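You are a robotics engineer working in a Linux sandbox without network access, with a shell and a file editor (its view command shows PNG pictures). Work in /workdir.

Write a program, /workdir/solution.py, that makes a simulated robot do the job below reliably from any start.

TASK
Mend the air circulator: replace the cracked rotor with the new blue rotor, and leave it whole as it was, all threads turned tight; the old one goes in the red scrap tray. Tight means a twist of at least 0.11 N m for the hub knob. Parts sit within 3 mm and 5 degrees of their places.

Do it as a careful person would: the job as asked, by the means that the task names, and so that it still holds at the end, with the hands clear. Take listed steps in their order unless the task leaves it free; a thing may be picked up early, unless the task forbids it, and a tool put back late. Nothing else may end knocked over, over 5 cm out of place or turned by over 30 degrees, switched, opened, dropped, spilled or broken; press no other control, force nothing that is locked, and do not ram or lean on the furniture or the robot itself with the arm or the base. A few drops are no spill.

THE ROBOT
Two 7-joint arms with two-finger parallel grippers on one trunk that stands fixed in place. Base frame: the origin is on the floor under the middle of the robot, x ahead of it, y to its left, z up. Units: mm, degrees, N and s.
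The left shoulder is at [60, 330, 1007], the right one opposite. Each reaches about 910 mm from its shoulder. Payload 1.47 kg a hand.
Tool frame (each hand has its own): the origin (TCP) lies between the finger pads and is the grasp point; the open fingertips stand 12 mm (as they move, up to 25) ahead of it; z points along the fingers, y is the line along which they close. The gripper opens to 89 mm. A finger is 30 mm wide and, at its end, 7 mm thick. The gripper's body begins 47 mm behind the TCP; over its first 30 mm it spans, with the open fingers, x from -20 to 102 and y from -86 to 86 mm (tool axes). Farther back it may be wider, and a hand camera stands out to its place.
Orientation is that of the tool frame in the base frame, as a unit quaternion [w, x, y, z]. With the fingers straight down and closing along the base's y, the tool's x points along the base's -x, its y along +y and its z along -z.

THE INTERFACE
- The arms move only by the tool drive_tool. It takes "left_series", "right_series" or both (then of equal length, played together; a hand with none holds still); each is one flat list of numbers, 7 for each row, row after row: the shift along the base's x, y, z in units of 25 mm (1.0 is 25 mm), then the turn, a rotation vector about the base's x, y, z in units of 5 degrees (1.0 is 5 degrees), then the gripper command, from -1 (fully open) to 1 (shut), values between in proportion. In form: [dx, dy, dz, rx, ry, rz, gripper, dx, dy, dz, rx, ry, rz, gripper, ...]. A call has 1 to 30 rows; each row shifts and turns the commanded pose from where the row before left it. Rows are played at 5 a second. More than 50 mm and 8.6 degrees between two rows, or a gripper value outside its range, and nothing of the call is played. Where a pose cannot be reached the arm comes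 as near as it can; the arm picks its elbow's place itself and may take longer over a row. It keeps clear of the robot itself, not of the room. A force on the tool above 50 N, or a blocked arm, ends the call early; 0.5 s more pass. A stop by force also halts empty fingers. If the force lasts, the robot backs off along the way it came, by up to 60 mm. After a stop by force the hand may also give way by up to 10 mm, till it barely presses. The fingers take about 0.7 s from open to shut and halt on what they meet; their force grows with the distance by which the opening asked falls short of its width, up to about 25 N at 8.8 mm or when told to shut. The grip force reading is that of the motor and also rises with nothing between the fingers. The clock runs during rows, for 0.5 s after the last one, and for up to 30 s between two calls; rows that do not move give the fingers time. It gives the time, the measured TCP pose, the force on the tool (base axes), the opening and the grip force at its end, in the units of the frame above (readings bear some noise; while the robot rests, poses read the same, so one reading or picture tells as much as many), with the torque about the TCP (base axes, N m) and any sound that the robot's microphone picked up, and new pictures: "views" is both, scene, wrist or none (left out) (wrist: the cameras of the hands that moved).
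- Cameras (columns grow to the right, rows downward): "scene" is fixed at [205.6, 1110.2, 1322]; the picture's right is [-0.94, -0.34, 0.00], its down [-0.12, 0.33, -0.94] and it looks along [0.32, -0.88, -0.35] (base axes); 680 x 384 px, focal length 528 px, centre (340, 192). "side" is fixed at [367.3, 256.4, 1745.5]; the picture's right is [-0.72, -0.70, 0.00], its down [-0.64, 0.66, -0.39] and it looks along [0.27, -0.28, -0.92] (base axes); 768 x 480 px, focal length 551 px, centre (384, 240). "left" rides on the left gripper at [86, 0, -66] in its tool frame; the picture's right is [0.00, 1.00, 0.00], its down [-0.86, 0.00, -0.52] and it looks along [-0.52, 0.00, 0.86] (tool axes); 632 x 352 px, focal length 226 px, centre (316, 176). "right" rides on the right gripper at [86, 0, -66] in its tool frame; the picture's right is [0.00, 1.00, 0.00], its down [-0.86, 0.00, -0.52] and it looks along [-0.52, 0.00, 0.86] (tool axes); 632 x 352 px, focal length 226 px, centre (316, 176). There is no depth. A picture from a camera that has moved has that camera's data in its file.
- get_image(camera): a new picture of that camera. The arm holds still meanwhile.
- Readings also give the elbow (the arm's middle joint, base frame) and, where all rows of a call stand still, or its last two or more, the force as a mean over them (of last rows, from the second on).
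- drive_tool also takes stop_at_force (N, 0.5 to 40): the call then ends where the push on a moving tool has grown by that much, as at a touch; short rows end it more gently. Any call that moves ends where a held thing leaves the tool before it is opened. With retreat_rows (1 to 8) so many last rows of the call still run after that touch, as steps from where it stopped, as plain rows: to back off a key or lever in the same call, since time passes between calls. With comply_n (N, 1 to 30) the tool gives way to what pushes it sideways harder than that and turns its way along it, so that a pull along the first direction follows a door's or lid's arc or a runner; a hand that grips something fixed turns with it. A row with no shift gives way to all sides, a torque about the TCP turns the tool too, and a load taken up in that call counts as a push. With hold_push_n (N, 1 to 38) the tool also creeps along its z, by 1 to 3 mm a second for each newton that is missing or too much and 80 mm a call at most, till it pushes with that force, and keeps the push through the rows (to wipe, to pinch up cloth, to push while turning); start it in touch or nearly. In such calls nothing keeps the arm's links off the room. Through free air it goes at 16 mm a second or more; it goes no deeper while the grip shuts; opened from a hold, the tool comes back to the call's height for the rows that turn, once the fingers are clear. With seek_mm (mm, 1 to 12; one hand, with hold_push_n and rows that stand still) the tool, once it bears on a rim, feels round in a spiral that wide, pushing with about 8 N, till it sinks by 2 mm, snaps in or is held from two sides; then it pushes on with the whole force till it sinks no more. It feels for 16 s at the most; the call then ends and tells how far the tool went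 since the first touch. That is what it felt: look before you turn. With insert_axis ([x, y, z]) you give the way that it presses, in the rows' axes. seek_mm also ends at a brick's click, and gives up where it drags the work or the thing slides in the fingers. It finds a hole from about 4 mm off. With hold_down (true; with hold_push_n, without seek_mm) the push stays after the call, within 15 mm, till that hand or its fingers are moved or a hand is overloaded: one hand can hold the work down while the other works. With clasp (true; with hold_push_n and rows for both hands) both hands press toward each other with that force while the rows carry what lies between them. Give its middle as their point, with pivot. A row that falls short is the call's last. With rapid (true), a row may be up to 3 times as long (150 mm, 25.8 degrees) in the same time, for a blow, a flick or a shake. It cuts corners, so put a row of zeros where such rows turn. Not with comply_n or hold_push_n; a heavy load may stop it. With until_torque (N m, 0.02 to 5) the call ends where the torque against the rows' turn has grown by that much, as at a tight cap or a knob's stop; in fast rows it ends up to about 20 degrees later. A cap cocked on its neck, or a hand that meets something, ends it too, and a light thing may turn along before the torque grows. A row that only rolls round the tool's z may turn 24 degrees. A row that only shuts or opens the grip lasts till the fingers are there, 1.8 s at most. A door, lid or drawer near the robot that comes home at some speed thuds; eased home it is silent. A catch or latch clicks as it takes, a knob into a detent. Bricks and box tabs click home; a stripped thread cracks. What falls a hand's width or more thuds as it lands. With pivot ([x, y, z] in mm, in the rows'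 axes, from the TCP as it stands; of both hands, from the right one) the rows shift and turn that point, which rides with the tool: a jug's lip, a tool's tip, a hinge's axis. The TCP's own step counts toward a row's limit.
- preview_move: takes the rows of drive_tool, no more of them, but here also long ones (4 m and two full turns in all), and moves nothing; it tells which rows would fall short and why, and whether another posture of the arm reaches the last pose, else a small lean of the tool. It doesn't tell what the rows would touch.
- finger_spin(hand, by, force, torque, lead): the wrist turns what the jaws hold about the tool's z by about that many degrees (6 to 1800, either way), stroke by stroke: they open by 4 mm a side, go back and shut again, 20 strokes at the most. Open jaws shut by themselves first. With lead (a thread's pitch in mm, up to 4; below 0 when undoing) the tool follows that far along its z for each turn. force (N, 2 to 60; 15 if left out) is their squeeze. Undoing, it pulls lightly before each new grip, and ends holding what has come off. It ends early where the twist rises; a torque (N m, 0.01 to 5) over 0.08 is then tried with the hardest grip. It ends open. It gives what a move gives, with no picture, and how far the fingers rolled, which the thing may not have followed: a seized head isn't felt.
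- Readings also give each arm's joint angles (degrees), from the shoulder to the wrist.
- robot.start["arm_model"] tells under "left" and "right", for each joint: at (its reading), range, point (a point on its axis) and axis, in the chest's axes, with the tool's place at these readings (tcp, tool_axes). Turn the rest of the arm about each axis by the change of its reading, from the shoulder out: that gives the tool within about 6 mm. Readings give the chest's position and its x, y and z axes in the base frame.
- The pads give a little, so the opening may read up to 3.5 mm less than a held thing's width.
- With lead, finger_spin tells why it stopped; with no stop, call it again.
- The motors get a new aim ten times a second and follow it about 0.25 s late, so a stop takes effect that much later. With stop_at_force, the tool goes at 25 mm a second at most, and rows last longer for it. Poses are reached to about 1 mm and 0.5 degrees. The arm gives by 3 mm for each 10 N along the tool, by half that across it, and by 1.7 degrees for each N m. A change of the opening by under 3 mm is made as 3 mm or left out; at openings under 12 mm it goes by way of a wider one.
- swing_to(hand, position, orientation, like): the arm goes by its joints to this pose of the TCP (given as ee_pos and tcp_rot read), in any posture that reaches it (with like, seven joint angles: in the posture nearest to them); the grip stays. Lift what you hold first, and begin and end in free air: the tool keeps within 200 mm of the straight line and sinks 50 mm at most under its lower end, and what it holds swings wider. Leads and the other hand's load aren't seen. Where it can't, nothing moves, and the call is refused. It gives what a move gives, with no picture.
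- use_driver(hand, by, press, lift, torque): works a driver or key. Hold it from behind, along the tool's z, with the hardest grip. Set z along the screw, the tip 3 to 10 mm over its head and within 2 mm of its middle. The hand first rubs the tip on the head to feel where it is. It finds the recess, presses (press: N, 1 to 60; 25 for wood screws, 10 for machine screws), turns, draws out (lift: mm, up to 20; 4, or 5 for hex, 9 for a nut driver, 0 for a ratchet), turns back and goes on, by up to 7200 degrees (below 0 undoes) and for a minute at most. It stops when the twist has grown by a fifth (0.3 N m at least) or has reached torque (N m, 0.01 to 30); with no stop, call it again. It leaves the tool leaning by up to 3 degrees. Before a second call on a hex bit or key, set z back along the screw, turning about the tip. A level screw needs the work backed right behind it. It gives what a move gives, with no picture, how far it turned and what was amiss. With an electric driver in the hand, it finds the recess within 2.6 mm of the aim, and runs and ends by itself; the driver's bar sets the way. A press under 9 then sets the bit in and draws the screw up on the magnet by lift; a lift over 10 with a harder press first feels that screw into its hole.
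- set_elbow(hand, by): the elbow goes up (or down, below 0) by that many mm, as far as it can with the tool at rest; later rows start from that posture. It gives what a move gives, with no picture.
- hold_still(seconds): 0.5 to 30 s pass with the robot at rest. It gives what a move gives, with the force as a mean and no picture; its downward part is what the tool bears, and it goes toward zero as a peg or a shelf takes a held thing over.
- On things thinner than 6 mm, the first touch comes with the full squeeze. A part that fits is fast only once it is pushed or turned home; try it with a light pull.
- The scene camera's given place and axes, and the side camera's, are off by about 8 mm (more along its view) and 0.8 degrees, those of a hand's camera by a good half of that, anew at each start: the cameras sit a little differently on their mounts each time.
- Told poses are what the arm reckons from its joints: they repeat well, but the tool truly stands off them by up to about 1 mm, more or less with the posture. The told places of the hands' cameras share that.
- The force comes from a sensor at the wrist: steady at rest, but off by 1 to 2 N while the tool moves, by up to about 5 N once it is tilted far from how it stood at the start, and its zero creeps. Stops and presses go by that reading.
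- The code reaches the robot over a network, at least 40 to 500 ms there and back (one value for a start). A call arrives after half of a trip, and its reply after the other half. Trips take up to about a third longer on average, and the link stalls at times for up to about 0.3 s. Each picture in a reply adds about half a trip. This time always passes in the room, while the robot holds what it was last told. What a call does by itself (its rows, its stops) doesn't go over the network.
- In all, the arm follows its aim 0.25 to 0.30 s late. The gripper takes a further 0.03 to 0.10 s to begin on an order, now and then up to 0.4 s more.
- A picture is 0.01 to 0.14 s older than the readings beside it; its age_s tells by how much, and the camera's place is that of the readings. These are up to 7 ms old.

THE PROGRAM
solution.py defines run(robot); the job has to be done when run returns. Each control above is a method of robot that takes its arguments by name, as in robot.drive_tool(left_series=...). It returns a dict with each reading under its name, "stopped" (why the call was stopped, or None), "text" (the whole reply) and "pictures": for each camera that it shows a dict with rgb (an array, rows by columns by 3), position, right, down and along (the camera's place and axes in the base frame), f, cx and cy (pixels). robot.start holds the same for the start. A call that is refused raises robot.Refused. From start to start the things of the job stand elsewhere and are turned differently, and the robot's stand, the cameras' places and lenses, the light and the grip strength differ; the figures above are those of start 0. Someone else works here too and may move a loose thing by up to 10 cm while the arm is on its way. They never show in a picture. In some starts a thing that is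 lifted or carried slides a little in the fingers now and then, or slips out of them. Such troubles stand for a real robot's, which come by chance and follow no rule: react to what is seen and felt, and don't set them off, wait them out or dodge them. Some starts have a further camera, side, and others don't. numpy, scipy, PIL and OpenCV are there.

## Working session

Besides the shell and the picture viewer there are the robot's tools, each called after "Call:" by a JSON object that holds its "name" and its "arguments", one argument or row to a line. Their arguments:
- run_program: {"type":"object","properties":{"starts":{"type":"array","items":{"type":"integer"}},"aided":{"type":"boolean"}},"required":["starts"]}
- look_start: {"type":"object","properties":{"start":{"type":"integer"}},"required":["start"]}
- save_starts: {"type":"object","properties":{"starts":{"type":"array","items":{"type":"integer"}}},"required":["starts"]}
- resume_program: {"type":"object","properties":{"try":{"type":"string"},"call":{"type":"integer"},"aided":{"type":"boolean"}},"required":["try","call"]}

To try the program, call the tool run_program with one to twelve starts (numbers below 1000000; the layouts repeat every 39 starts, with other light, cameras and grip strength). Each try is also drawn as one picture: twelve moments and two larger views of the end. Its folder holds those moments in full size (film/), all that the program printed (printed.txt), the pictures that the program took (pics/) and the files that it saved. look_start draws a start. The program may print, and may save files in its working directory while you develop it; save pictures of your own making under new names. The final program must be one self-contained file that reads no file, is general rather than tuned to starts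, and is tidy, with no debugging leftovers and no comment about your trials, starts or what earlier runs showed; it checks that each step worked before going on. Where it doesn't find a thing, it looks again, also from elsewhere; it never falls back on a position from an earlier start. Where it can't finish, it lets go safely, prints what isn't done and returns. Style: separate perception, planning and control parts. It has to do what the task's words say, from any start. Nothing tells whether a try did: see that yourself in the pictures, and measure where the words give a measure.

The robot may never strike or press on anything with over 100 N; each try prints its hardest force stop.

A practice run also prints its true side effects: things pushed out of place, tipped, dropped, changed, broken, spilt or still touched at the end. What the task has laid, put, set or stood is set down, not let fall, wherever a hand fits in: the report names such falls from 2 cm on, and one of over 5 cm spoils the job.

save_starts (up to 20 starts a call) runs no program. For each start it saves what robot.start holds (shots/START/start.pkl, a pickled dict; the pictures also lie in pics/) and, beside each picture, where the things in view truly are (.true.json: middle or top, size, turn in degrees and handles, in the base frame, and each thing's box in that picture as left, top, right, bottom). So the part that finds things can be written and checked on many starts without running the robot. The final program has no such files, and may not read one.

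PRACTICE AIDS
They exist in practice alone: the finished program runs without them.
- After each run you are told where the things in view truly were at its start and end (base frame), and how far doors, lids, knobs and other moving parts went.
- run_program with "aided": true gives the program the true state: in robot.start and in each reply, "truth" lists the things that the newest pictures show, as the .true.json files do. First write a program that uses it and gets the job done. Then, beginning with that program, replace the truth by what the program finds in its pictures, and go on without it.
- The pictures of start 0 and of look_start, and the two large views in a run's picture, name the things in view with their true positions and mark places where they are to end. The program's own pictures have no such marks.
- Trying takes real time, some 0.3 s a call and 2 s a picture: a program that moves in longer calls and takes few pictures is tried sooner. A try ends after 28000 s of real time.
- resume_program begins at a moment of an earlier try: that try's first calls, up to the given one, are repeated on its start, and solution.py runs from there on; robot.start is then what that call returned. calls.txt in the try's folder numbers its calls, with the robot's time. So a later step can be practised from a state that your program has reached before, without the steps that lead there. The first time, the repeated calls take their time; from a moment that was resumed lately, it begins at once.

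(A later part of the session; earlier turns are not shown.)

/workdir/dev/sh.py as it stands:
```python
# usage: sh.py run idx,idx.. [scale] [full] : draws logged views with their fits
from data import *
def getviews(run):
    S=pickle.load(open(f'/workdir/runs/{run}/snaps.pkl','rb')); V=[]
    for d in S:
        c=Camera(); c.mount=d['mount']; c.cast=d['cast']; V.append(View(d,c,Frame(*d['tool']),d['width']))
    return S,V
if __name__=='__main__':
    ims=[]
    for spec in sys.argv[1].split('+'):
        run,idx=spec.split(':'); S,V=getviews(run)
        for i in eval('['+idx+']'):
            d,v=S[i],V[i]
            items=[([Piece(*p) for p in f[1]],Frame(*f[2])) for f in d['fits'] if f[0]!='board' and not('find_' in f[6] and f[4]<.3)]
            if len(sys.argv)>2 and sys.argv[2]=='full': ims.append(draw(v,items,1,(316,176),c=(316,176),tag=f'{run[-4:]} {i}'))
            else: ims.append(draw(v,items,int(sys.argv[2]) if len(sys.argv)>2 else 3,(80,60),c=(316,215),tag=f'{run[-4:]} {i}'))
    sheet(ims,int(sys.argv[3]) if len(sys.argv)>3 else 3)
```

```bash
cd /workdir/runs; for s in 46 40 43 51 48 41 50; do echo "== $s"; sed -n '/===== screw the knob/,/===== fit the guard/p' 028_start$s/log.txt | grep -E "spin<|insert|press|!!!!!|fit_held|see<line_up" | head -${N:-13} | sed -e "s/<spin_knob<[a-z_<]* //; s/'force': 25, //; s/'lead': -\?1.5//; s/<screw_knob<st//; s/fingers rolled//; s/stopped: the twist at the wrist rose to the//" | cut -c1-190; done
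```

```text
== 46
 528.0    fit knob fit_held<see_held 0.43/15 moved [-0.4, -0.1, -0.3] 0.0 err [-0.6, -0.8, -0.2] tilt 0.0/0
 528.0    fit motor see<line_up 0.76/192 moved [-0.1, -0.0, -0.0] 0.0 err [-0.8, 0.2, 0.7] yaw 0.2 tilt 0.0/0
 531.4 r drive<move<insert<screw_knob  [359.0, -192.3, 907.9] [30.0, -0.0] F [0.0, 0.0, 1.0] w 26.8 
 533.4 r drive<insert {'stop_at_force': 4} [359.7, -192.6, 899.1] [30.0, -0.0] F [1.0, 0.0, 1.0] w 27.2 ['stopped in row 6 (right hand): TOUCH']
 598.5 r spin{'by': 1800, , 'torque': 0.24} [359.6, -193.0, 896.8] [179.0, 0.0] F [-0.0, 1.0, 0.0] w 41.2 [': 1110.0', 'strokes: 7']
 660.8 r spin{'by': 1800, , 'torque': 0.24} [359.8, -192.5, 894.7] [179.0, 0.0] F [0.0, 0.0, 1.0] w 41.2 [': 900.0', 'strokes: 6']
 693.6 r spin{'by': 1800, , 'torque': 0.24} [359.9, -192.6, 894.1] [262.0, -0.0] F [-0.0, 1.0, 0.0] w 40.9 [': 132.0', 'strokes: 4', ' torque asked for']
 756.1 r spin{'by': -1800, } [359.4, -192.4, 897.6] [213.0, 0.0] F [-0.0, 1.0, 0.0] w 41.9 [': -851.0', 'strokes: 6']
 818.3 r spin{'by': -1800, } [359.4, -192.8, 900.2] [232.0, 0.0] F [-0.0, 0.0, 0.0] w 41.6 [': -740.0', 'strokes: 5']
 877.7 r spin{'by': -1800, } [359.1, -192.4, 908.9] [232.0, 0.0] F [-0.0, 0.0, 0.0] w 27.2 [': -720.0', 'strokes: 5', 'stopped: it has come off its thread and is still held']
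 879.5 !!!!! the knob does not run down its thread
 887.6    fit knob fit_held<see_held 0.27/10 moved [2.8, 1.5, -0.7] 0.0 err [2.2, 1.2, 3.8] tilt 0.2/1
 887.6    fit motor see<line_up 0.76/191 moved [-0.0, -0.2, -0.1] 0.2 err [-0.8, -0.0, 0.7] yaw -0.0 tilt 0.0/0
== 40
 518.9    fit knob fit_held<see_held 0.42/17 moved [-0.5, -0.1, -0.1] 0.0 err [0.8, 1.0, 0.6] tilt 0.1/0
 518.9    fit motor see<line_up 0.70/180 moved [0.3, 0.2, -0.1] 0.1 err [1.0, -0.2, 1.4] yaw 0.4 tilt 0.0/0
 522.3 r drive<move<insert<screw_knob  [618.8, -266.3, 909.7] [-0.0, 0.0] F [0.0, 0.0, -0.0] w 26.9 
 524.4 r drive<insert {'stop_at_force': 4} [619.7, -266.1, 900.9] [-0.0, 0.0] F [0.0, 0.0, 1.0] w 26.9 ['stopped in row 6 (right hand): TOUCH']
 589.2 r spin{'by': 1800, , 'torque': 0.24} [618.8, -266.0, 899.5] [210.0, -0.0] F [-0.0, 0.0, 0.0] w 41.2 [': 1050.0', 'strokes: 7']
 651.2 r spin{'by': 1800, , 'torque': 0.24} [619.0, -265.7, 897.0] [200.0, -0.0] F [-0.0, 0.0, 0.0] w 41.2 [': 910.0', 'strokes: 6']
 686.0 r spin{'by': 1800, , 'torque': 0.24} [618.9, -266.1, 896.4] [-21.0, -0.0] F [-0.0, 0.0, 0.0] w 40.7 [': 189.0', 'strokes: 4', ' torque asked for']
 749.2 r spin{'by': -1800, } [618.2, -266.3, 898.1] [199.0, 1.0] F [0.0, 0.0, 0.0] w 41.6 [': -761.0', 'strokes: 6']
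 813.4 r spin{'by': -1800, } [618.6, -265.7, 900.2] [199.0, 1.0] F [0.0, 0.0, 0.0] w 41.2 [': -720.0', 'strokes: 5']
 875.3 r spin{'by': -1800, } [619.2, -265.1, 908.3] [200.0, 0.0] F [-0.0, -0.0, 0.0] w 27.1 [': -720.0', 'strokes: 5', 'stopped: it has come off its thread and is still held']
 877.1 !!!!! the knob does not run down its thread
 884.8    fit knob fit_held<see_held 0.32/13 moved [1.8, -0.0, -0.2] 0.0 err [0.8, 1.0, 2.8] tilt 0.2/1
 884.8    fit motor see<line_up 0.71/182 moved [-0.3, -0.1, -0.0] 0.1 err [0.8, 0.6, 1.5] yaw 0.3 tilt 0.0/0
== 43
 535.9    fit knob fit_held<see_held 0.57/24 moved [-0.0, 0.1, -0.4] 0.0 err [-0.0, -0.5, -0.8] tilt 0.2/0
 535.9    fit motor see<line_up 0.71/187 moved [-0.1, -0.3, 0.3] 0.7 err [0.9, -0.2, 0.2] yaw 0.5 tilt 0.0/0
 539.3 r drive<move<insert<screw_knob  [591.7, -163.8, 908.4] [16.0, -0.0] F [-0.0, 0.0, -0.0] w 27.1 
 541.4 r drive<insert {'stop_at_force': 4} [591.3, -164.7, 899.3] [16.0, -0.0] F [-0.0, -0.0, 0.0] w 27.1 ['stopped in row 7 (right hand): TOUCH']
 604.6 r spin{'by': 1800, , 'torque': 0.24} [591.8, -164.5, 896.4] [215.0, -1.0] F [-0.0, 0.0, 0.0] w 41.5 [': 1060.0', 'strokes: 7']
 667.2 r spin{'by': 1800, , 'torque': 0.24} [591.3, -165.0, 894.0] [215.0, -1.0] F [-0.0, 0.0, -0.0] w 41.5 [': 900.0', 'strokes: 6']
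 701.5 r spin{'by': 1800, , 'torque': 0.24} [591.6, -165.0, 894.1] [-2.0, -0.0] F [-0.0, 0.0, -0.0] w 41.2 [': 193.0', 'strokes: 4', ' torque asked for']
 776.0 r spin{'by': -1800, } [590.4, -165.3, 898.2] [209.0, 0.0] F [0.0, 0.0, -0.0] w 42.0 [': -931.0', 'strokes: 7']
 851.6 r spin{'by': -1800, } [591.5, -165.2, 901.8] [209.0, 0.0] F [-0.0, 0.0, -0.0] w 41.5 [': -900.0', 'strokes: 6']
 882.9 r spin{'by': -1800, } [591.7, -165.3, 908.8] [209.0, -0.0] F [-0.0, -0.0, -0.0] w 27.6 [': -360.0', 'strokes: 3', 'stopped: it has come off its thread and is still held']
 884.7 !!!!! the knob does not run down its thread
 892.4    fit knob fit_held<see_held 0.36/16 moved [1.8, 0.7, -0.3] 0.0 err [1.6, 0.1, 2.0] tilt 0.3/1
 892.4    fit motor see<line_up 0.72/190 moved [-0.0, -0.0, 0.2] 0.1 err [0.9, -0.2, 0.2] yaw 0.4 tilt 0.0/0
== 51
 502.8    fit knob fit_held<see_held 0.55/22 moved [0.3, -0.0, -0.2] 0.0 err [-1.0, -0.8, -0.8] tilt 0.3/0
 502.8    fit motor see<line_up 0.74/192 moved [0.0, 0.1, 0.1] 0.4 err [-0.2, -0.1, -0.2] yaw 0.4 tilt 0.0/0
 505.7 r drive<move<insert<screw_knob  [542.3, -99.6, 907.1] [30.0, 0.0] F [0.0, -1.0, 0.0] w 26.9 
 507.6 r drive<insert {'stop_at_force': 4} [541.8, -99.2, 898.2] [30.0, 0.0] F [-0.0, -0.0, 1.0] w 26.9 ['stopped in row 6 (right hand): TOUCH']
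 571.7 r spin{'by': 1800, , 'torque': 0.24} [542.7, -98.4, 895.5] [240.0, 0.0] F [0.0, -1.0, 0.0] w 41.1 [': 1050.0', 'strokes: 7']
 634.0 r spin{'by': 1800, , 'torque': 0.24} [542.8, -98.6, 893.2] [230.0, 0.0] F [0.0, -1.0, 0.0] w 41.1 [': 910.0', 'strokes: 6']
 667.8 r spin{'by': 1800, , 'torque': 0.24} [542.8, -98.2, 892.8] [14.0, 0.0] F [0.0, -1.0, 0.0] w 41.1 [': 189.0', 'strokes: 4', ' torque asked for']
 742.0 r spin{'by': -1800, } [543.0, -98.8, 896.4] [212.0, -0.0] F [0.0, -1.0, 0.0] w 42.2 [': -921.0', 'strokes: 7']
 817.2 r spin{'by': -1800, } [543.2, -98.6, 899.4] [193.0, 0.0] F [0.0, -1.0, 0.0] w 42.2 [': -880.0', 'strokes: 6']
 848.0 r spin{'by': -1800, } [542.9, -98.3, 905.3] [192.0, 0.0] F [0.0, -1.0, -0.0] w 27.5 [': -360.0', 'strokes: 3', 'stopped: it has come off its thread and is still held']
 849.7 !!!!! the knob does not run down its thread
 856.4    fit knob fit_held<see_held 0.50/22 moved [0.2, -0.1, -0.4] 0.0 err [0.6, 0.2, 0.7] tilt 0.1/0
 856.4    fit motor see<line_up 0.75/194 moved [-0.2, -0.1, 0.2] 0.0 err [-0.4, -0.2, -0.2] yaw 0.5 tilt 0.0/0
== 48
 516.2    fit knob fit_held<see_held 0.63/24 moved [-0.7, -0.1, -0.3] 0.0 err [0.1, -0.0, -0.9] tilt 0.2/0
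 516.2    fit motor see<line_up 0.77/195 moved [0.3, -0.1, 0.4] 0.7 err [0.5, -0.1, -0.1] yaw 0.6 tilt 0.0/0
 519.1 r drive<move<insert<screw_knob  [569.8, -172.4, 907.3] [16.0, 0.0] F [-0.0, 0.0, -0.0] w 28.0 
 520.8 r drive<insert {'stop_at_force': 4} [569.0, -172.8, 898.9] [16.0, -0.0] F [-0.0, -0.0, -3.0] w 28.0 ['stopped in row 5 (right hand): TOUCH']
 541.1 r spin{'by': 1800, , 'torque': 0.24} [570.2, -172.6, 900.1] [36.0, -0.0] F [0.0, -0.0, 0.0] w 0.0 [': 160.0', 'strokes: 2', 'stopped: the grip shut on nothing']
 543.3 r spin{'by': 1800, , 'torque': 0.24} [570.2, -172.6, 900.1] [36.0, -0.0] F [0.0, -0.0, 0.0] w 0.0 [': 0.0', 'strokes: 0', 'stopped: the jaws are shut, and hold nothing']
 545.5 r spin{'by': 1800, , 'torque': 0.24} [570.2, -172.6, 900.1] [36.0, -0.0] F [0.0, 0.0, 0.0] w 0.0 [': 0.0', 'strokes: 0', 'stopped: the jaws are shut, and hold nothing']
 547.6 r spin{'by': 1800, , 'torque': 0.24} [570.2, -172.6, 900.1] [36.0, -0.0] F [0.0, 0.0, 0.0] w 0.0 [': 0.0', 'strokes: 0', 'stopped: the jaws are shut, and hold nothing']
 549.8 r spin{'by': -1800, } [570.2, -172.6, 900.1] [36.0, -0.0] F [0.0, -0.0, 0.0] w 0.0 [': 0.0', 'strokes: 0', 'stopped: the jaws are shut, and hold nothing']
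 552.0 r spin{'by': -1800, } [570.2, -172.6, 900.1] [36.0, -0.0] F [0.0, 0.0, 0.0] w 0.0 [': 0.0', 'strokes: 0', 'stopped: the jaws are shut, and hold nothing']
 554.2 r spin{'by': -1800, } [570.2, -172.6, 900.1] [36.0, -0.0] F [0.0, 0.0, 0.0] w 0.0 [': 0.0', 'strokes: 0', 'stopped: the jaws are shut, and hold nothing']
 556.4 r spin{'by': -1800, } [570.2, -172.6, 900.1] [36.0, -0.0] F [0.0, 0.0, 0.0] w 0.0 [': 0.0', 'strokes: 0', 'stopped: the jaws are shut, and hold nothing']
 556.4 !!!!! the knob does not come off its thread
== 41
 489.7    fit knob fit_held<see_held 0.67/24 moved [-0.4, 0.0, -0.1] 0.0 err [0.0, -0.6, -0.7] tilt 0.3/0
 489.7    fit motor see<line_up 0.76/193 moved [0.1, 0.1, 0.3] 0.1 err [0.5, 0.9, 0.4] yaw 0.0 tilt 0.0/0
 493.6 r drive<move<insert<screw_knob  [652.2, -146.6, 907.7] [15.0, 0.0] F [-0.0, 0.0, 0.0] w 26.8 
 495.8 r drive<insert {'stop_at_force': 4} [651.5, -147.0, 898.8] [15.0, 0.0] F [-0.0, 0.0, 0.0] w 26.8 ['stopped in row 6 (right hand): TOUCH']
 560.1 r spin{'by': 1800, , 'torque': 0.24} [650.3, -147.0, 894.8] [204.0, -0.0] F [-0.0, -0.0, 0.0] w 41.2 [': 1070.0', 'strokes: 7']
 622.8 r spin{'by': 1800, , 'torque': 0.24} [650.9, -147.4, 891.7] [204.0, 0.0] F [-0.0, 0.0, 0.0] w 41.2 [': 900.0', 'strokes: 6']
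 658.2 r spin{'by': 1800, , 'torque': 0.24} [650.4, -147.3, 891.1] [-15.0, -0.0] F [0.0, -0.0, 0.0] w 41.2 [': 204.0', 'strokes: 4', ' torque asked for']
== 50
 476.3 !!!!! the knob is not where it was
 514.7    fit knob fit_held<see_held 0.56/23 moved [-2.6, -1.6, -0.3] 0.0 err [-1.1, -0.7, -0.9] tilt 0.3/1
 514.7    fit motor see<line_up 0.74/191 moved [-0.1, -0.0, 0.5] 0.0 err [-1.0, -0.9, 0.2] yaw -0.8 tilt 0.0/0
 517.5 r drive<move<insert<screw_knob  [574.5, -114.9, 907.3] [30.0, 0.0] F [-0.0, 0.0, 0.0] w 27.5 
 519.3 r drive<insert {'stop_at_force': 4} [574.4, -114.2, 899.0] [30.0, 0.0] F [-0.0, 0.0, 0.0] w 27.3 ['stopped in row 6 (right hand): TOUCH']
 582.1 r spin{'by': 1800, , 'torque': 0.24} [573.4, -115.1, 895.3] [219.0, 1.0] F [0.0, -0.0, 0.0] w 41.2 [': 1070.0', 'strokes: 7']
 642.4 r spin{'by': 1800, , 'torque': 0.24} [573.5, -115.3, 892.4] [219.0, -0.0] F [-0.0, -0.0, 0.0] w 41.2 [': 900.0', 'strokes: 6']
 677.3 r spin{'by': 1800, , 'torque': 0.24} [573.0, -115.2, 891.8] [1.0, -0.0] F [0.0, -0.0, 0.0] w 41.5 [': 204.0', 'strokes: 4', ' torque asked for']
```

```bash
cd /workdir/runs; sed -n '/===== screw the knob/,$p' 028_start48/log.txt | head -22 | cut -c1-200; cd ../dev; python - <<'E'
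from sh import *
S,V=getviews('028_start48')
for i,d in enumerate(S):
    if 500<d['t']<580: print(i,d['t'],[ (t['name'],t['centre'],t.get('tilt'),t['yaw']) for t in d['truth'] if t['name'] in('hub knob','new blue rotor')])
E
grep -h "fit knob see<grasp" ../runs/028_start*/log.txt | cut -c1-120;  grep -h "shut<grasp<take " ../runs/028_start*/log.txt | awk '$NF>24 && $NF<30' | cut -c1-120
```

```text
 497.9 ===== screw the knob tight
 499.9 r drive<back_out<travel<grasp  [569.1, -172.6, 956.6] [26.0, 0.0] F [0.0, -0.0, 0.0] w 58.1 
 502.8 r drive<move<travel<grasp  [635.6, -30.2, 825.4] [30.0, 0.0] F [0.0, 0.0, 0.0] w 44.1 
 504.9 r drive<grasp<take<take_for {'stop_at_force': 8} [635.2, -30.3, 795.0] [30.0, 0.0] F [0.0, -0.0, 0.0] w 44.1 
 504.9 LOOK 31 grasp<take<take_for
 504.9    fit knob see<grasp 0.65/39 moved [-0.5, 0.7, -0.1] 5.0 err [-0.6, 0.1, -0.6] tilt 0.0/0
 506.4 r drive<move<grasp<take  [635.1, -30.2, 795.3] [30.0, 0.0] F [0.0, -0.0, 0.0] w 44.1 
 508.5 r drive<grasp<take<take_for {'stop_at_force': 5} [635.3, -30.4, 771.1] [30.0, -0.0] F [0.0, 0.0, 0.0] w 44.1 
 510.0 r drive<shut<grasp<take  [635.3, -30.3, 771.4] [30.0, 0.0] F [0.0, -0.0, 0.0] w 28.0 
 511.6 r drive<lift<take<take_for {'stop_at_force': 16} [634.9, -29.7, 795.8] [30.0, 0.0] F [0.0, 0.0, 0.0] w 28.0 
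 513.9 r drive<back_out<travel<arrive  [635.2, -29.3, 922.6] [30.0, 0.0] F [0.0, 0.0, 0.0] w 28.0 
 516.2 r drive<move<travel<arrive  [568.5, -173.0, 953.1] [15.0, -0.0] F [0.0, -0.0, 0.0] w 28.0 
 516.2 LOOK 32 see_held<line_up<screw_knob
 516.2    fit knob fit_held<see_held 0.63/24 moved [-0.7, -0.1, -0.3] 0.0 err [0.1, -0.0, -0.9] tilt 0.2/0
 516.2    fit motor see<line_up 0.77/195 moved [0.3, -0.1, 0.4] 0.7 err [0.5, -0.1, -0.1] yaw 0.6 tilt 0.0/0
 517.8 r drive<move<hover<line_up  [569.4, -172.6, 923.4] [16.0, 0.0] F [0.0, -0.0, 0.0] w 28.0 
 519.1 r drive<move<insert<screw_knob  [569.8, -172.4, 907.3] [16.0, 0.0] F [-0.0, 0.0, -0.0] w 28.0 
 520.8 r drive<insert<screw_knob<st {'stop_at_force': 4} [569.0, -172.8, 898.9] [16.0, -0.0] F [-0.0, -0.0, -3.0] w 28.0 ['stopped in row 5 (right hand): TOUCH']
 541.1 r spin<spin_knob<screw_knob<st {'by': 1800, 'force': 25, 'lead': 1.5, 'torque': 0.24} [570.2, -172.6, 900.1] [36.0, -0.0] F [0.0, -0.0, 0.0] w 0.0 ['fingers rolled: 160.0', 'strokes: 2', 'stopp
 543.3 r spin<spin_knob<screw_knob<st {'by': 1800, 'force': 25, 'lead': 1.5, 'torque': 0.24} [570.2, -172.6, 900.1] [36.0, -0.0] F [0.0, -0.0, 0.0] w 0.0 ['fingers rolled: 0.0', 'strokes: 0', 'stopped
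 545.5 r spin<spin_knob<screw_knob<st {'by': 1800, 'force': 25, 'lead': 1.5, 'torque': 0.24} [570.2, -172.6, 900.1] [36.0, -0.0] F [0.0, 0.0, 0.0] w 0.0 ['fingers rolled: 0.0', 'strokes: 0', 'stopped:
 547.6 r spin<spin_knob<screw_knob<st {'by': 1800, 'force': 25, 'lead': 1.5, 'torque': 0.24} [570.2, -172.6, 900.1] [36.0, -0.0] F [0.0, 0.0, 0.0] w 0.0 ['fingers rolled: 0.0', 'strokes: 0', 'stopped:
31 504.9 [('new blue rotor', [569.0, -173.0, 847.0], 0, -107.0), ('hub knob', [636.0, -30.0, 753.0], 0, -94.0)]
32 516.2 [('new blue rotor', [569.0, -173.0, 847.0], 0, -107.0), ('hub knob', [568.0, -173.0, 935.0], 0, -109.0)]
33 563.1 [('new blue rotor', [569.0, -172.0, 847.0], 0, -108.0), ('hub knob', [516.0, -213.0, 842.0], 65, 75.0)]
34 566.4 [('new blue rotor', [569.0, -172.0, 847.0], 0, -108.0), ('hub knob', [516.0, -213.0, 842.0], 65, 75.0)]
35 569.4 [('new blue rotor', [569.0, -172.0, 847.0], 0, -108.0), ('hub knob', [516.0, -213.0, 842.0], 65, 75.0)]
36 572.6 [('new blue rotor', [569.0, -172.0, 847.0], 0, -108.0), ('hub knob', [516.0, -213.0, 842.0], 65, 75.0)]
 220.6    fit knob see<grasp 0.65/43 moved [0.1, 0.0, -0.2] 5.3 err [1.1, 0.5, 1.3] tilt 0.0/0
 506.8    fit knob see<grasp 0.64/42 moved [0.4, 0.0, 0.1] 1.8 err [0.8, 0.0, 1.6] tilt 0.0/0
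1268.5    fit knob see<grasp 0.56/37 moved [0.2, -0.2, 0.1] 1.6 err [1.6, 0.5, 1.6] tilt 0.0/0
1717.6    fit knob see<grasp 0.56/37 moved [-0.5, 0.4, 0.8] 0.9 err [1.0, 1.2, 2.3] tilt 0.0/0
2528.8    fit knob see<grasp 0.00/0 moved [0.0, 0.0, 0.0] 0.0 err [-42.4, 84.6, 1.5] tilt 0.0/0
 189.0    fit knob see<grasp 0.71/44 moved [-0.2, -0.3, -0.1] 2.1 err [0.4, -0.1, -0.1] tilt 0.0/0
 476.3    fit knob see<grasp 0.68/42 moved [0.0, 0.1, -0.0] 1.3 err [0.2, -0.1, -0.0] tilt 0.0/0
 171.2    fit knob see<grasp 0.67/43 moved [-0.4, -0.2, -0.3] 0.1 err [-0.9, -0.4, -0.6] tilt 0.0/0
 445.7    fit knob see<grasp 0.73/47 moved [0.1, -0.1, 0.3] 2.8 err [-1.1, -0.5, 0.0] tilt 0.0/0
 197.0    fit knob see<grasp 0.72/50 moved [-0.1, -0.1, -0.2] 5.9 err [0.4, -0.5, -0.2] tilt 0.0/0
 523.8    fit knob see<grasp 0.65/45 moved [0.0, 0.1, -0.1] 0.8 err [0.7, 0.6, -0.1] tilt 0.0/0
 925.0    fit knob see<grasp 0.80/55 moved [-0.1, 0.2, -0.2] 0.0 err [1.2, 0.6, -0.2] tilt 0.0/0
 250.1    fit knob see<grasp 0.73/48 moved [0.1, -0.3, -0.1] 12.4 err [0.5, 1.2, -0.4] tilt 0.0/0
 565.5    fit knob see<grasp 0.58/39 moved [0.7, 0.1, 0.6] 0.7 err [1.2, 0.8, 0.3] tilt 0.0/0
 193.4    fit knob see<grasp 0.79/48 moved [-0.0, 0.3, -0.1] 9.7 err [-0.9, 0.3, 0.7] tilt 0.0/0
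 515.8    fit knob see<grasp 0.63/39 moved [-0.2, 0.1, 0.5] 0.9 err [-0.5, 0.6, 1.3] tilt 0.0/0
 919.2    fit knob see<grasp 0.53/33 moved [-0.1, -0.0, 0.3] 2.3 err [-0.9, 0.2, 1.1] tilt 0.0/0
1327.5    fit knob see<grasp 0.73/45 moved [0.1, -0.0, 0.7] 0.1 err [-0.5, 0.9, 1.5] tilt 0.0/0
 185.3    fit knob see<grasp 0.71/42 moved [-0.3, -0.0, -0.2] 4.3 err [-0.2, 0.2, -0.8] tilt 0.0/0
 504.9    fit knob see<grasp 0.65/39 moved [-0.5, 0.7, -0.1] 5.0 err [-0.6, 0.1, -0.6] tilt 0.0/0
 563.1    fit knob see<grasp 0.03/2 moved [5.9, 2.8, 0.0] 0.0 err [58.8, 43.1, 39.7] tilt 0.0/65
 195.3    fit knob see<grasp 0.69/45 moved [-0.1, -0.3, -0.2] 0.8 err [-0.0, 0.4, 0.8] tilt 0.0/0
 472.5    fit knob see<grasp 0.00/0 moved [0.0, 0.0, 0.0] 0.0 err [-68.1, -36.9, 1.1] tilt 0.0/0
 163.2    fit knob see<grasp 0.76/50 moved [-0.3, -0.1, -0.2] 0.6 err [-1.0, -0.9, -0.6] tilt 0.0/0
 476.3    fit knob see<grasp 0.00/0 moved [0.0, 0.0, 0.0] 0.0 err [-53.4, -17.6, -0.4] tilt 0.0/0
 501.5    fit knob see<grasp 0.76/51 moved [-2.5, 0.1, -0.1] 4.7 err [-2.0, -0.5, -0.5] tilt 0.0/0
 175.9    fit knob see<grasp 0.63/42 moved [-0.1, -0.1, -0.1] 1.0 err [-0.7, -0.2, -0.4] tilt 0.0/0
 490.9    fit knob see<grasp 0.79/53 moved [0.1, 0.5, 0.1] 0.4 err [-0.4, -0.8, -0.3] tilt 0.0/0
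 210.0    fit knob see<grasp 0.73/45 moved [0.2, 0.0, -0.0] 2.3 err [-0.1, 0.3, -0.1] tilt 0.0/0
 504.5    fit knob see<grasp 0.66/41 moved [-0.0, 0.3, 0.4] 1.9 err [0.3, 1.2, 0.3] tilt 0.0/0
 175.1    fit knob see<grasp 0.64/42 moved [-0.0, -0.2, 0.1] 2.5 err [-1.2, -0.4, -1.5] tilt 0.0/0
 498.2    fit knob see<grasp 0.83/54 moved [-0.1, 0.0, -0.2] 1.3 err [-0.3, -0.8, -1.7] tilt 0.0/0
 512.3 r drive<shut<grasp<take  [671.0, -108.5, 773.7] [15.0, 0.0] F [0.0, 0.0, 0.0] w 26.9 
1274.3 r drive<shut<grasp<take  [670.2, -110.2, 773.5] [15.0, -0.0] F [0.0, 0.0, 1.0] w 26.9 
1723.2 r drive<shut<grasp<take  [668.9, -109.4, 773.1] [15.0, 0.0] F [0.0, 0.0, 0.0] w 26.9 
 482.3 r drive<shut<grasp<take  [586.7, 2.5, 771.1] [75.0, 0.0] F [0.0, 0.0, 0.0] w 26.8 
 450.4 r drive<shut<grasp<take  [585.8, -30.4, 771.3] [60.0, 0.0] F [0.0, 1.0, -0.0] w 26.9 
 529.3 r drive<shut<grasp<take  [708.9, -270.7, 772.0] [-15.0, -0.0] F [-0.0, 0.0, -0.0] w 27.1 
 930.6 r drive<shut<grasp<take  [526.9, -15.2, 771.6] [75.0, 0.0] F [-0.0, -0.0, -0.0] w 27.1 
 572.2 r drive<shut<grasp<take  [573.3, -18.5, 771.2] [15.0, 0.0] F [-1.0, -0.0, 0.0] w 27.2 
 521.5 r drive<shut<grasp<take  [494.4, -114.9, 772.0] [30.0, -0.0] F [-0.0, 0.0, 1.0] w 26.8 
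 925.0 r drive<shut<grasp<take  [493.7, -116.1, 773.0] [30.0, -0.0] F [-0.0, 0.0, 1.0] w 27.2 
1333.1 r drive<shut<grasp<take  [494.0, -116.0, 773.2] [30.0, 0.0] F [0.0, 1.0, 1.0] w 27.2 
 510.0 r drive<shut<grasp<take  [635.3, -30.3, 771.4] [30.0, 0.0] F [0.0, -0.0, 0.0] w 28.0 
 506.2 r drive<shut<grasp<take  [647.3, 58.4, 771.5] [165.0, 0.0] F [-0.0, 0.0, 0.0] w 27.5 
 495.9 r drive<shut<grasp<take  [494.5, 48.8, 771.1] [105.0, 0.0] F [0.0, -1.0, 0.0] w 26.9 
 510.7 r drive<shut<grasp<take  [678.3, -100.1, 771.7] [30.0, 0.0] F [1.0, 0.0, 0.0] w 28.0 
 503.0 r drive<shut<grasp<take  [514.6, 25.5, 770.1] [120.0, 0.0] F [-0.0, 0.0, 0.0] w 26.8 
```

```bash
cd /workdir/runs; grep -n -B4 -m1 -A1 "54[01]\.[0-9] s finger_spin" 028_start48/calls.txt; head -3 028_start48/calls.txt; ls 028_start48 028_start48/film; cat > ../solution.py <<'E'
import numpy as np
def run(robot):
    def show(tag,r):
        k=[(t['centre'],t.get('tilt'),t['yaw']) for t in r.get('truth',[]) if t['name']=='hub knob']
        print(tag,r['time'],r['right_ee_pos'],r['right_contact_force'],r['right_width'],r['stopped'],k,[l for l in r['text'].split('\n') if 'heard' in l])
    show('start',robot.start)
    for i in range(4):
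        r=robot.drive_tool(right_series=[0,0,0,0,0,0,1]*20,views='wrist'); show('still',r)
    for i in range(8):
        r=robot.drive_tool(right_series=[0,0,-0.083/25,0,0,-4,1],views='wrist'); show('turn',r)
    r=robot.drive_tool(right_series=[0,0,0,0,0,0,0.1]*4,views='wrist'); show('open',r)
    r=robot.drive_tool(right_series=[0,0,0,0,0,0,0.1]*10,views='wrist'); show('open',r)
    r=robot.finger_spin(hand='right',by=200,force=25,lead=1.5); print([k for k in r if not k.startswith(('left','right'))])
E
```

```text
165-165 516.3 s get_image
166-166 517.8 s drive_tool
167-167 519.1 s drive_tool
168-168 520.8 s drive_tool
169:169 541.1 s finger_spin
170-170 543.3 s finger_spin
1 4.0 s swing_to
2 4.1 s get_image
3 7.5 s swing_to
028_start48:
calls.txt
film
film.png
log.txt
pics
printed.txt
snaps.pkl
solution.py

028_start48/film:
00_0s.png
01_31s.png
02_67s.png
03_96s.png
04_126s.png
05_160s.png
06_252s.png
07_432s.png
08_541s.png
09_724s.png
10_892s.png
11_1090s.png
```

Call:
{"name": "resume_program", "arguments": {
  "try": "028_start48",
  "call": 168,
  "aided": true
}}

```text
start 48: the program ran to its end; ended at 578 s after 15 calls; force stops 0; side effects: none; picture: runs/029_start48/film.png
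truly, at the start (base frame, mm): circulator motor middle [581.0, -177.0, 807.0], turned -107.0 degrees; new blue rotor middle [509.0, 76.0, 757.0], turned -88.0 degrees; wire guard middle [581.0, -177.0, 878.0], turned -107.0 degrees; hub knob middle [568.0, -173.0, 873.0], turned -107.0 degrees; guard peg middle [667.0, -204.0, 858.0], turned -107.0 degrees; guard peg middle [545.0, -71.0, 858.0], turned -107.0 degrees; guard peg middle [492.0, -244.0, 858.0], turned -107.0 degrees; cracked rotor middle [568.0, -173.0, 847.0], turned -107.0 degrees; scrap top [709.0, 240.0, 746.0], turned -91.0 degrees
truly, at the end (base frame, mm): circulator motor middle [582.0, -177.0, 807.0], turned -108.0 degrees; new blue rotor middle [569.0, -172.0, 847.0], turned -107.0 degrees; wire guard middle [713.0, -373.0, 770.0], turned -107.0 degrees; hub knob middle [569.0, -173.0, 880.0], turned -110.0 degrees; guard peg middle [496.0, -341.0, 760.0], turned -97.0 degrees; guard peg middle [496.0, -241.0, 760.0], turned 46.0 degrees; guard peg middle [495.0, -292.0, 760.0], turned 141.0 degrees; cracked rotor middle [719.0, 240.0, 761.0], turned -122.0 degrees; scrap top [709.0, 240.0, 746.0], turned -91.0 degrees; blue job board middle [634.0, -94.0, 743.0], turned -91.0 degrees; circulator leaflet middle [926.0, -86.0, 863.0], turned -93.0 degrees
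start 520.8 [569.2, -172.8, 899.0] [-0.2, -0.3, -2.9] 28.0 stopped in row 5 (right hand): the force on the tool changed by as much as was asked; the commanded pose now lies on the row's line, as far along as the tool got [([569.0, -173.0, 881.0], 0, -109.0)] []
still 525.5 [569.4, -172.9, 900.3] [0.1, 0.0, 0.0] 28.0 None [([569.0, -173.0, 882.0], 1, -109.0)] []
still 530.3 [569.4, -172.9, 900.3] [0.0, 0.0, 0.2] 28.0 None [([569.0, -173.0, 882.0], 1, -109.0)] []
still 535.0 [569.4, -172.9, 900.3] [0.0, -0.1, 0.0] 28.0 None [([569.0, -173.0, 882.0], 1, -109.0)] []
still 539.8 [569.4, -172.9, 900.3] [0.0, -0.1, 0.0] 28.0 None [([569.0, -173.0, 882.0], 1, -109.0)] []
turn 540.7 [569.3, -172.8, 900.1] [0.0, -0.6, -0.1] 28.0 None [([569.0, -172.0, 882.0], 1, -129.0)] []
turn 541.7 [569.2, -172.9, 899.7] [0.1, -0.7, -0.3] 28.0 None [([569.0, -172.0, 882.0], 1, -149.0)] []
turn 542.6 [569.1, -173.3, 898.8] [-1.0, -2.3, -0.8] 28.0 None [([569.0, -173.0, 881.0], 0, -169.0)] []
turn 543.7 [569.0, -173.3, 898.7] [-1.5, -2.3, -1.2] 28.0 None [([569.0, -173.0, 881.0], 0, 171.0)] []
turn 544.6 [568.9, -173.4, 898.7] [-1.9, -2.3, -1.6] 28.0 None [([569.0, -173.0, 880.0], 0, 151.0)] []
turn 545.6 [568.7, -173.5, 898.6] [-2.0, -2.2, -1.5] 28.0 None [([569.0, -173.0, 880.0], 0, 131.0)] []
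turn 546.6 [568.6, -173.3, 898.5] [-3.9, -3.3, -0.6] 28.0 None [([569.0, -173.0, 880.0], 0, 111.0)] []
turn 547.5 [568.2, -173.4, 898.5] [-4.1, -3.7, -0.5] 28.0 None [([569.0, -173.0, 880.0], 0, 91.0)] []
open 549.7 [568.2, -173.4, 898.4] [0.1, 0.0, 0.0] 39.9 None [([569.0, -173.0, 880.0], 0, 91.0)] []
open 552.4 [568.2, -173.4, 898.5] [0.0, 0.0, 0.1] 39.9 None [([569.0, -173.0, 880.0], 0, 91.0)] []
['stopped', 'text', 'time', 'chest position', 'chest axes', 'fingers rolled', 'strokes', 'truth', 'pictures']
```

```bash
cd /workdir/runs; c(){ sed -e "s/'stop_at_force'/saf/; s/ hand out of reach, approached as far as the arm can//" | cut -c1-210; }; echo 44; grep -B4 -m2 '!!!!!' 028_start44/log.txt | c; echo 40; grep -B9 -m1 '!!!!!' 028_start40/log.txt | c; echo 63; grep -B4 -A6 -m1 '!!!!!' 028_start63/log.txt | c; echo 52; grep -A12 -m1 'lower<lay_down' 028_start52/log.txt | c;  grep -B4 -A5 -m3 '!!!!!' 028_start52/log.txt | grep -v "drive<back" | c
```

```text
44
  54.2 r drive<move<travel<grasp  [643.4, -118.6, 989.1] [5.0, -14.0] F [0.0, -0.0, 0.0] w 30.8 ['right: row 17 (row 17: the arm is stretched; short by 4.0 ']
  55.6 r drive<move<travel<grasp  [643.3, -118.8, 989.4] [5.0, -14.0] F [0.0, -0.0, 0.0] w 30.8 
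  56.9 r drive<move<travel<grasp  [640.1, -117.8, 985.9] [9.0, -14.0] F [0.0, 0.0, 0.0] w 30.8 ['right: row 1 (row 1: the arm is stretched; short by 3.0 mm']
  58.1 r drive<move<travel<grasp  [640.1, -116.8, 985.4] [11.0, -14.0] F [0.0, -0.0, 0.0] w 30.8 ['right: row 1 (row 1: the arm is stretched; short by 4.0 mm']
  58.1 !!!!! the right arm does not get to its pose
  61.4 r drive<move<travel<grasp  [638.4, -116.8, 984.7] [12.0, -15.0] F [-1.0, 0.0, 0.0] w 30.8 ['right: row 1 (row 1: the arm is stretched; short by 4.0 mm']
  62.7 r drive<move<travel<grasp  [637.9, -115.5, 983.7] [13.0, -15.0] F [0.0, 0.0, 0.0] w 30.8 ['right: row 1 (row 1: the arm is stretched; short by 5.0 mm']
  64.3 r drive<move<travel<grasp  [636.5, -115.6, 981.9] [15.0, -15.0] F [0.0, 0.0, -0.0] w 30.8 ['right: row 1 (row 1: the arm is stretched; short by 4.0 mm']
  64.3 !!!!! the right arm does not get to its pose
40
 146.6 r drive<back_out<travel<arrive  [699.7, -206.2, 969.4] [223.0, -10.0] F [0.0, -0.0, -0.0] w 18.9 
 150.3 r drive<move<travel<arrive  [505.1, -344.5, 839.1] [240.0, -10.0] F [0.0, -0.0, 0.0] w 18.9 
 150.3 LOOK 13 see_held<stand_in_socket<take_out_pegs
 150.3    fit peg fit_held<see_held 0.24/12 moved [0.8, 1.1, 0.5] 0.1 err [2.4, 2.2, 0.3] tilt 0.3/1
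 150.3    fit socket stand_in_socket<take_out_pegs 0.98/42 moved [0.6, -1.3, 0.2] 2.1 
 152.2 r drive<move<hover<stand_in_socket  [506.0, -345.6, 809.2] [240.0, -10.0] F [0.0, -0.0, -0.0] w 18.9 
 153.6 r drive<move<insert<stand_in_socket  [506.3, -345.5, 808.3] [240.0, -10.0] F [-0.0, -0.0, 0.0] w 18.9 
 155.5 r drive<insert<stand_in_socket<take_out_pegs {saf: 4} [506.4, -345.9, 800.7] [240.0, -10.0] F [-0.0, -0.0, 0.0] w 18.9 ['stopped in row 6 (right hand): TOUCH']
 158.0 r drive<press<press_home<insert {'hold_push_n': 8.0, 'comply_n': 2} [505.6, -345.0, 798.8] [240.0, -11.0] F [-2.0, 1.0, 8.0] w 18.9 
 158.0 !!!!! the first peg does not go into the socket
63
 424.8 l drive<move<travel<arrive  [712.4, 329.9, 835.3] [-0.0, 8.0] F [-0.0, 0.0, -2.0] w 41.6 
 424.8 LOOK 26 see_held<set_down<take_off_rotor
 424.8    fit old rotor fit_held<see_held 0.70/313 moved [0.7, 0.1, -0.2] 0.6 err [-0.0, -0.1, -1.5] yaw -0.3 tilt 0.2/0
 424.8    fit tray see<set_down 0.32/35 moved [0.1, -4.6, -0.7] 0.7 
 424.8 !!!!! the tray is not where it was
 426.8 l drive<back_out<recover<attempt  [713.4, 330.0, 933.6] [-0.0, 8.0] F [0.0, 0.0, -2.0] w 41.6 
 430.4 l drive<move<travel<park  [379.6, 479.4, 1109.3] [-0.0, 25.0] F [0.0, 0.0, -1.0] w 41.6 
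 436.7 r drive<move<travel<lookouts  [623.8, 238.8, 900.7] [45.0, 28.0] F [0.0, -0.0, 0.0] w 88.8 
 436.7 LOOK 27 lookouts<search<attempt
 436.7    fit tray fit_any<find_loose 0.72/118 moved [-2.8, 2.7, -0.7] 1.2 
 442.8 r drive<move<travel<park  [379.6, -450.1, 1110.2] [0.0, 25.0] F [-0.0, 0.0, 0.0] w 88.8 
52
 158.7 r drive<lower<lay_down<lay_aside {saf: 3.0} [632.3, 50.9, 767.5] [-18.0, 60.0] F [0.0, 1.0, 1.0] w 18.8 ['stopped in row 10 (right hand): TOUCH']
 160.2 r drive<open<let_go<lay_down  [632.3, 50.8, 767.5] [-18.0, 60.0] F [0.0, 1.0, 1.0] w 30.8 
 161.8 r drive<move<let_go<lay_down  [632.7, 50.6, 794.2] [-18.0, 60.0] F [1.0, 1.0, 1.0] w 30.8 
 164.7 r drive<back_out<travel<lookouts  [632.2, 49.9, 955.1] [-18.0, 60.0] F [1.0, 1.0, 0.0] w 30.8 
 169.4 r drive<move<travel<lookouts  [607.9, 11.4, 911.8] [32.0, 28.0] F [0.0, 0.0, 1.0] w 88.5 
 169.4 LOOK 13 lookouts<search<lay_down
 169.4    fit peg fit_any<find_loose 0.54/22 moved [-4.0, 4.9, 0.0] 4.9 err [-1.2, 0.0, -0.8] tilt 90.0/90
 169.4 ===== take off the guard
 174.5 r drive<move<travel<grasp  [597.1, -237.1, 990.1] [-47.0, -0.0] F [1.0, 0.0, 0.0] w 62.4 
 177.8 r drive<grasp<take<take_for {saf: 8} [596.8, -237.5, 935.4] [-47.0, -0.0] F [1.0, 0.0, 1.0] w 62.4 
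 177.8 LOOK 14 grasp<take<take_for
 177.8    fit fan see<grasp 0.57/226 moved [0.5, -0.4, -0.2] 0.1 err [-0.3, 0.3, -0.3] yaw 0.5 tilt 0.0/0
 180.0 r drive<move<grasp<take  [596.8, -237.5, 935.8] [-47.0, -0.0] F [1.0, 0.0, 1.0] w 62.4 
 743.2 r drive<move<travel<grasp  [624.0, 56.5, 825.0] [-20.0, 60.0] F [0.0, 0.0, 1.0] w 30.8 
 745.4 r drive<grasp<take<take_peg {saf: 8} [624.6, 56.2, 794.8] [-20.0, 60.0] F [1.0, 1.0, 1.0] w 30.8 
 745.4 LOOK 32 grasp<take<take_peg
 745.4    fit peg see<grasp 0.20/13 moved [-0.1, 0.2, -0.0] 0.6 err [-1.4, 0.3, -0.8] tilt 90.0/90
 745.4 !!!!! the first peg is not where it was
 753.5 r drive<move<travel<lookouts  [603.8, 15.1, 911.9] [32.0, 28.0] F [1.0, 0.0, 0.0] w 88.8 
 753.5 LOOK 33 lookouts<search<attempt
 753.5    fit peg fit_any<find_loose 0.51/21 moved [-3.8, 2.8, -0.0] 4.4 err [-1.1, -0.1, -0.8] tilt 90.0/90
 753.5    fit peg fit_any<find_loose 0.33/14 moved [-1.6, 5.9, 0.1] 4.2 err [37.0, 103.5, -8.7] tilt 90.0/0
 763.1 r drive<move<travel<grasp  [624.1, 56.4, 825.2] [-20.0, 60.0] F [0.0, 1.0, 1.0] w 30.5 
 765.3 r drive<grasp<take<take_peg {saf: 8} [624.2, 56.2, 795.8] [-20.0, 60.0] F [1.0, 1.0, 1.0] w 30.5 
 765.3 LOOK 34 grasp<take<take_peg
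 765.3    fit peg see<grasp 0.23/15 moved [-0.0, 0.4, -0.0] 0.3 err [-1.1, 0.3, -0.8] tilt 90.0/90
 765.3 !!!!! the first peg is not where it was
 773.6 r drive<move<travel<lookouts  [603.7, 14.8, 912.0] [32.0, 28.0] F [0.0, 0.0, 1.0] w 88.8 
 773.6 LOOK 35 lookouts<search<attempt
 773.6    fit peg fit_any<find_loose 0.33/14 moved [-2.6, 1.8, 0.0] 4.9 err [-70.5, -88.2, -0.8] tilt 90.0/90
 783.4 r drive<move<travel<grasp  [476.3, -319.8, 848.9] [240.0, -42.0] F [1.0, 1.0, 0.0] w 31.1 
--
 906.4 r drive<press_home<press_peg_again<fit_pegs {'hold_push_n': 2} [524.7, -160.6, 886.6] [-41.0, 0.0] F [7.0, 3.0, 1.0] w 18.8 
 908.3 r drive<open<let_go<press_peg_again  [524.7, -160.5, 886.6] [-41.0, 0.0] F [1.0, 1.0, 1.0] w 30.8 
 909.8 r drive<move<let_go<press_peg_again  [521.1, -162.3, 910.7] [-41.0, 0.0] F [1.0, 1.0, 0.0] w 30.8 
 911.3 r drive<move<let_go<press_peg_again  [524.6, -160.2, 912.7] [-41.0, 0.0] F [1.0, 1.0, 0.0] w 30.8 
 911.3 !!!!! the right hand cannot get at the first peg
 913.0 !!!!! the right hand cannot get at the first peg
 913.0 !!!!! the right hand cannot get at the first peg
 913.0 !!!!! the right hand cannot get at the first peg
 913.0 !!!!! the right hand cannot get at the first peg
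```

```bash
cd /workdir/runs; c(){ sed -e "s/'stop_at_force'/saf/; s/ hand out of reach, approached as far as the arm can//; s/drive<//; s/<fit_pegs//" | cut -c1-170; }; awk '$1>783 && $1<912' 028_start52/log.txt | grep -E "press|insert|fit |!!!" | c; grep -A12 -m1 '!!!!!' 028_start40/log.txt | c; cd ../dev; python sh.py 028_start52:32,33,35+028_start40:13,14+028_start63:26 3 3; cp m1.png m2.png; python sh.py 028_start52:32,35+028_start63:26+028_start49:32 full 2
```

```text
 786.5    fit peg see<grasp 0.53/28 moved [-1.4, -1.0, 0.9] 3.3 err [-1.4, -1.6, 0.3] tilt 0.0/0
 799.2    fit peg fit_held<see_held 0.28/13 moved [0.1, 0.9, 1.0] 0.1 err [0.1, -0.2, -0.3] tilt 0.3/0
 799.2    fit fan see<line_up 0.45/106 moved [0.5, 0.5, -0.6] 0.0 err [0.5, 1.2, -0.7] yaw 0.3 tilt 0.0/0
 802.9 r move<insert<fit_peg  [565.5, -347.1, 901.1] [259.0, -42.0] F [0.0, 0.0, 0.0] w 18.8 
 804.8 r insert<fit_peg {saf: 4} [565.6, -347.3, 893.9] [259.0, -42.0] F [1.0, 1.0, 0.0] w 18.8 ['stopped in row 5 (right hand): TOUCH']
 814.1 r press<insert<fit_peg {'hold_push_n': 8, 'seek_mm': 4} [566.0, -348.2, 885.2] [258.0, -42.0] F [-0.0, -0.0, 2.0] w 18.8 ['the right tool went since the first touc
 816.6 r press<press_home<insert {'hold_push_n': 20.0, 'comply_n': 2} [565.4, -349.2, 883.3] [258.0, -43.0] F [-1.0, -0.0, 21.0] w 18.8 
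 818.4 r press_home<insert<fit_peg {'hold_push_n': 2} [565.2, -348.9, 883.5] [258.0, -43.0] F [7.0, -0.0, 1.0] w 18.8 
 833.7 r grasp<press_peg_again {saf: 8} [567.7, -336.0, 908.7] [68.0, -0.0] F [1.0, 0.0, 1.0] w 30.5 
 833.7 LOOK 38 grasp<press_peg_again
 833.7    fit fan see<grasp 0.52/124 moved [-0.8, -1.5, -0.0] 0.3 err [-0.2, -0.4, -0.1] yaw -0.1 tilt 0.0/0
 835.8 r move<grasp<press_peg_again  [565.7, -337.4, 909.1] [68.0, -0.0] F [0.0, 0.0, 1.0] w 30.5 
 838.0 r grasp<press_peg_again {saf: 5} [566.4, -337.7, 888.4] [68.0, -0.0] F [0.0, 0.0, 0.0] w 30.5 
 839.7 r shut<grasp<press_peg_again  [566.4, -337.7, 888.7] [68.0, -0.0] F [0.0, 0.0, 1.0] w 18.8 
 842.2 r press<press_home<press_peg_again {'hold_push_n': 20.0, 'comply_n': 2} [566.5, -338.4, 885.8] [68.0, 0.0] F [-2.0, -0.0, 20.0] w 18.8 ['heard: snap']
 843.9 r press_home<press_peg_again {'hold_push_n': 2} [566.2, -338.3, 885.9] [68.0, 0.0] F [8.0, -0.0, 1.0] w 18.8 
 845.9 r open<let_go<press_peg_again  [566.1, -338.3, 885.9] [68.0, 0.0] F [0.0, 0.0, 1.0] w 30.5 
 847.4 r move<let_go<press_peg_again  [562.2, -338.0, 909.9] [68.0, -0.0] F [1.0, 1.0, 1.0] w 30.8 
 848.9 r move<let_go<press_peg_again  [566.6, -338.3, 912.1] [68.0, 0.0] F [0.0, 0.0, 1.0] w 30.5 
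 859.0    fit peg see<grasp 0.74/39 moved [-0.6, 0.3, 0.4] 1.5 err [-1.5, 1.0, -0.2] tilt 0.0/0
 871.3    fit peg fit_held<see_held 0.40/19 moved [1.1, -1.6, 2.5] 0.1 err [0.1, -0.9, 1.7] tilt 0.4/1
 871.3    fit fan see<line_up 0.43/109 moved [-0.6, -0.3, -0.5] 0.1 err [-0.8, -0.8, -0.6] yaw -0.1 tilt 0.0/0
 875.0 r move<insert<fit_peg  [518.8, -152.1, 901.4] [127.0, -42.0] F [0.0, 0.0, 1.0] w 18.8 
 877.2 r insert<fit_peg {saf: 4} [518.2, -151.4, 893.2] [127.0, -42.0] F [0.0, 1.0, 1.0] w 18.8 ['stopped in row 6 (right hand): TOUCH']
 879.7 r press<press_home<insert {'hold_push_n': 20.0, 'comply_n': 2} [517.6, -150.8, 883.3] [127.0, -43.0] F [-2.0, -1.0, 20.0] w 18.8 
 881.4 r press_home<insert<fit_peg {'hold_push_n': 2} [517.7, -151.1, 883.5] [127.0, -43.0] F [6.0, 4.0, -0.0] w 18.8 
 896.3 r grasp<press_peg_again {saf: 8} [525.1, -160.8, 909.4] [-41.0, -0.0] F [0.0, 1.0, 1.0] w 30.8 
 896.3 LOOK 41 grasp<press_peg_again
 896.3    fit fan see<grasp 0.50/117 moved [0.2, 0.9, -0.3] 0.4 err [-0.6, 0.2, -0.4] yaw 0.3 tilt 0.0/0
 898.5 r move<grasp<press_peg_again  [525.1, -160.8, 909.6] [-41.0, -0.0] F [0.0, 1.0, 1.0] w 30.8 
 900.6 r grasp<press_peg_again {saf: 5} [525.1, -161.0, 888.4] [-41.0, -0.0] F [1.0, 1.0, 1.0] w 30.5 
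 902.1 r shut<grasp<press_peg_again  [525.1, -161.0, 888.6] [-41.0, -0.0] F [1.0, 1.0, 1.0] w 18.8 
 904.6 r press<press_home<press_peg_again {'hold_push_n': 20.0, 'comply_n': 2} [524.9, -160.5, 886.6] [-41.0, 1.0] F [-2.0, -0.0, 20.0] w 18.8 ['heard: snap']
 906.4 r press_home<press_peg_again {'hold_push_n': 2} [524.7, -160.6, 886.6] [-41.0, 0.0] F [7.0, 3.0, 1.0] w 18.8 
 908.3 r open<let_go<press_peg_again  [524.7, -160.5, 886.6] [-41.0, 0.0] F [1.0, 1.0, 1.0] w 30.8 
 909.8 r move<let_go<press_peg_again  [521.1, -162.3, 910.7] [-41.0, 0.0] F [1.0, 1.0, 0.0] w 30.8 
 911.3 r move<let_go<press_peg_again  [524.6, -160.2, 912.7] [-41.0, 0.0] F [1.0, 1.0, 0.0] w 30.8 
 911.3 !!!!! the right hand cannot get at the first peg
 158.0 !!!!! the first peg does not go into the socket
 160.8 r back_out<recover<attempt  [504.7, -346.0, 966.0] [240.0, -10.0] F [0.0, -0.0, -0.0] w 18.9 
 163.5 r move<travel<arrive  [504.4, -344.4, 834.9] [240.0, -10.0] F [-0.0, -0.0, -0.0] w 18.9 
 164.9 r move<travel<arrive  [505.0, -344.1, 838.8] [240.0, -10.0] F [0.0, -0.0, -0.0] w 18.9 
 164.9 LOOK 14 see_held<stand_in_socket<take_out_pegs
 164.9    fit peg fit_held<see_held 0.27/13 moved [0.7, 1.0, 0.4] 0.1 err [2.2, 1.4, 0.8] tilt 0.3/1
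 164.9    fit socket stand_in_socket<take_out_pegs 1.00/44 moved [0.4, -1.3, 0.1] 2.9 
 166.9 r move<hover<stand_in_socket  [505.2, -344.9, 808.6] [240.0, -10.0] F [0.0, -0.0, 0.0] w 18.9 
 168.3 r move<insert<stand_in_socket  [505.3, -344.8, 807.8] [240.0, -10.0] F [0.0, -0.0, 0.0] w 18.9 
 170.6 r insert<stand_in_socket<take_out_pegs {saf: 4} [505.4, -344.7, 798.8] [240.0, -10.0] F [0.0, -0.0, 0.0] w 18.9 ['stopped in row 7 (right hand): TOUCH']
 173.0 r press<press_home<insert {'hold_push_n': 8.0, 'comply_n': 2} [505.2, -344.6, 787.4] [240.0, -10.0] F [-1.0, 0.0, 6.0] w 18.9 
 174.8 r open<let_go<stand_in_socket  [505.2, -344.6, 787.6] [240.0, -10.0] F [0.0, -0.0, 0.0] w 30.4 
 176.2 r move<let_go<stand_in_socket  [504.7, -344.5, 809.8] [240.0, -11.0] F [0.0, -0.0, -0.0] w 30.4 Traceback (most recent call last):
  File "/workdir/dev/sh.py", line 13, in <module>
    d,v=S[i],V[i]
        ~^^^
IndexError: list index out of range
```

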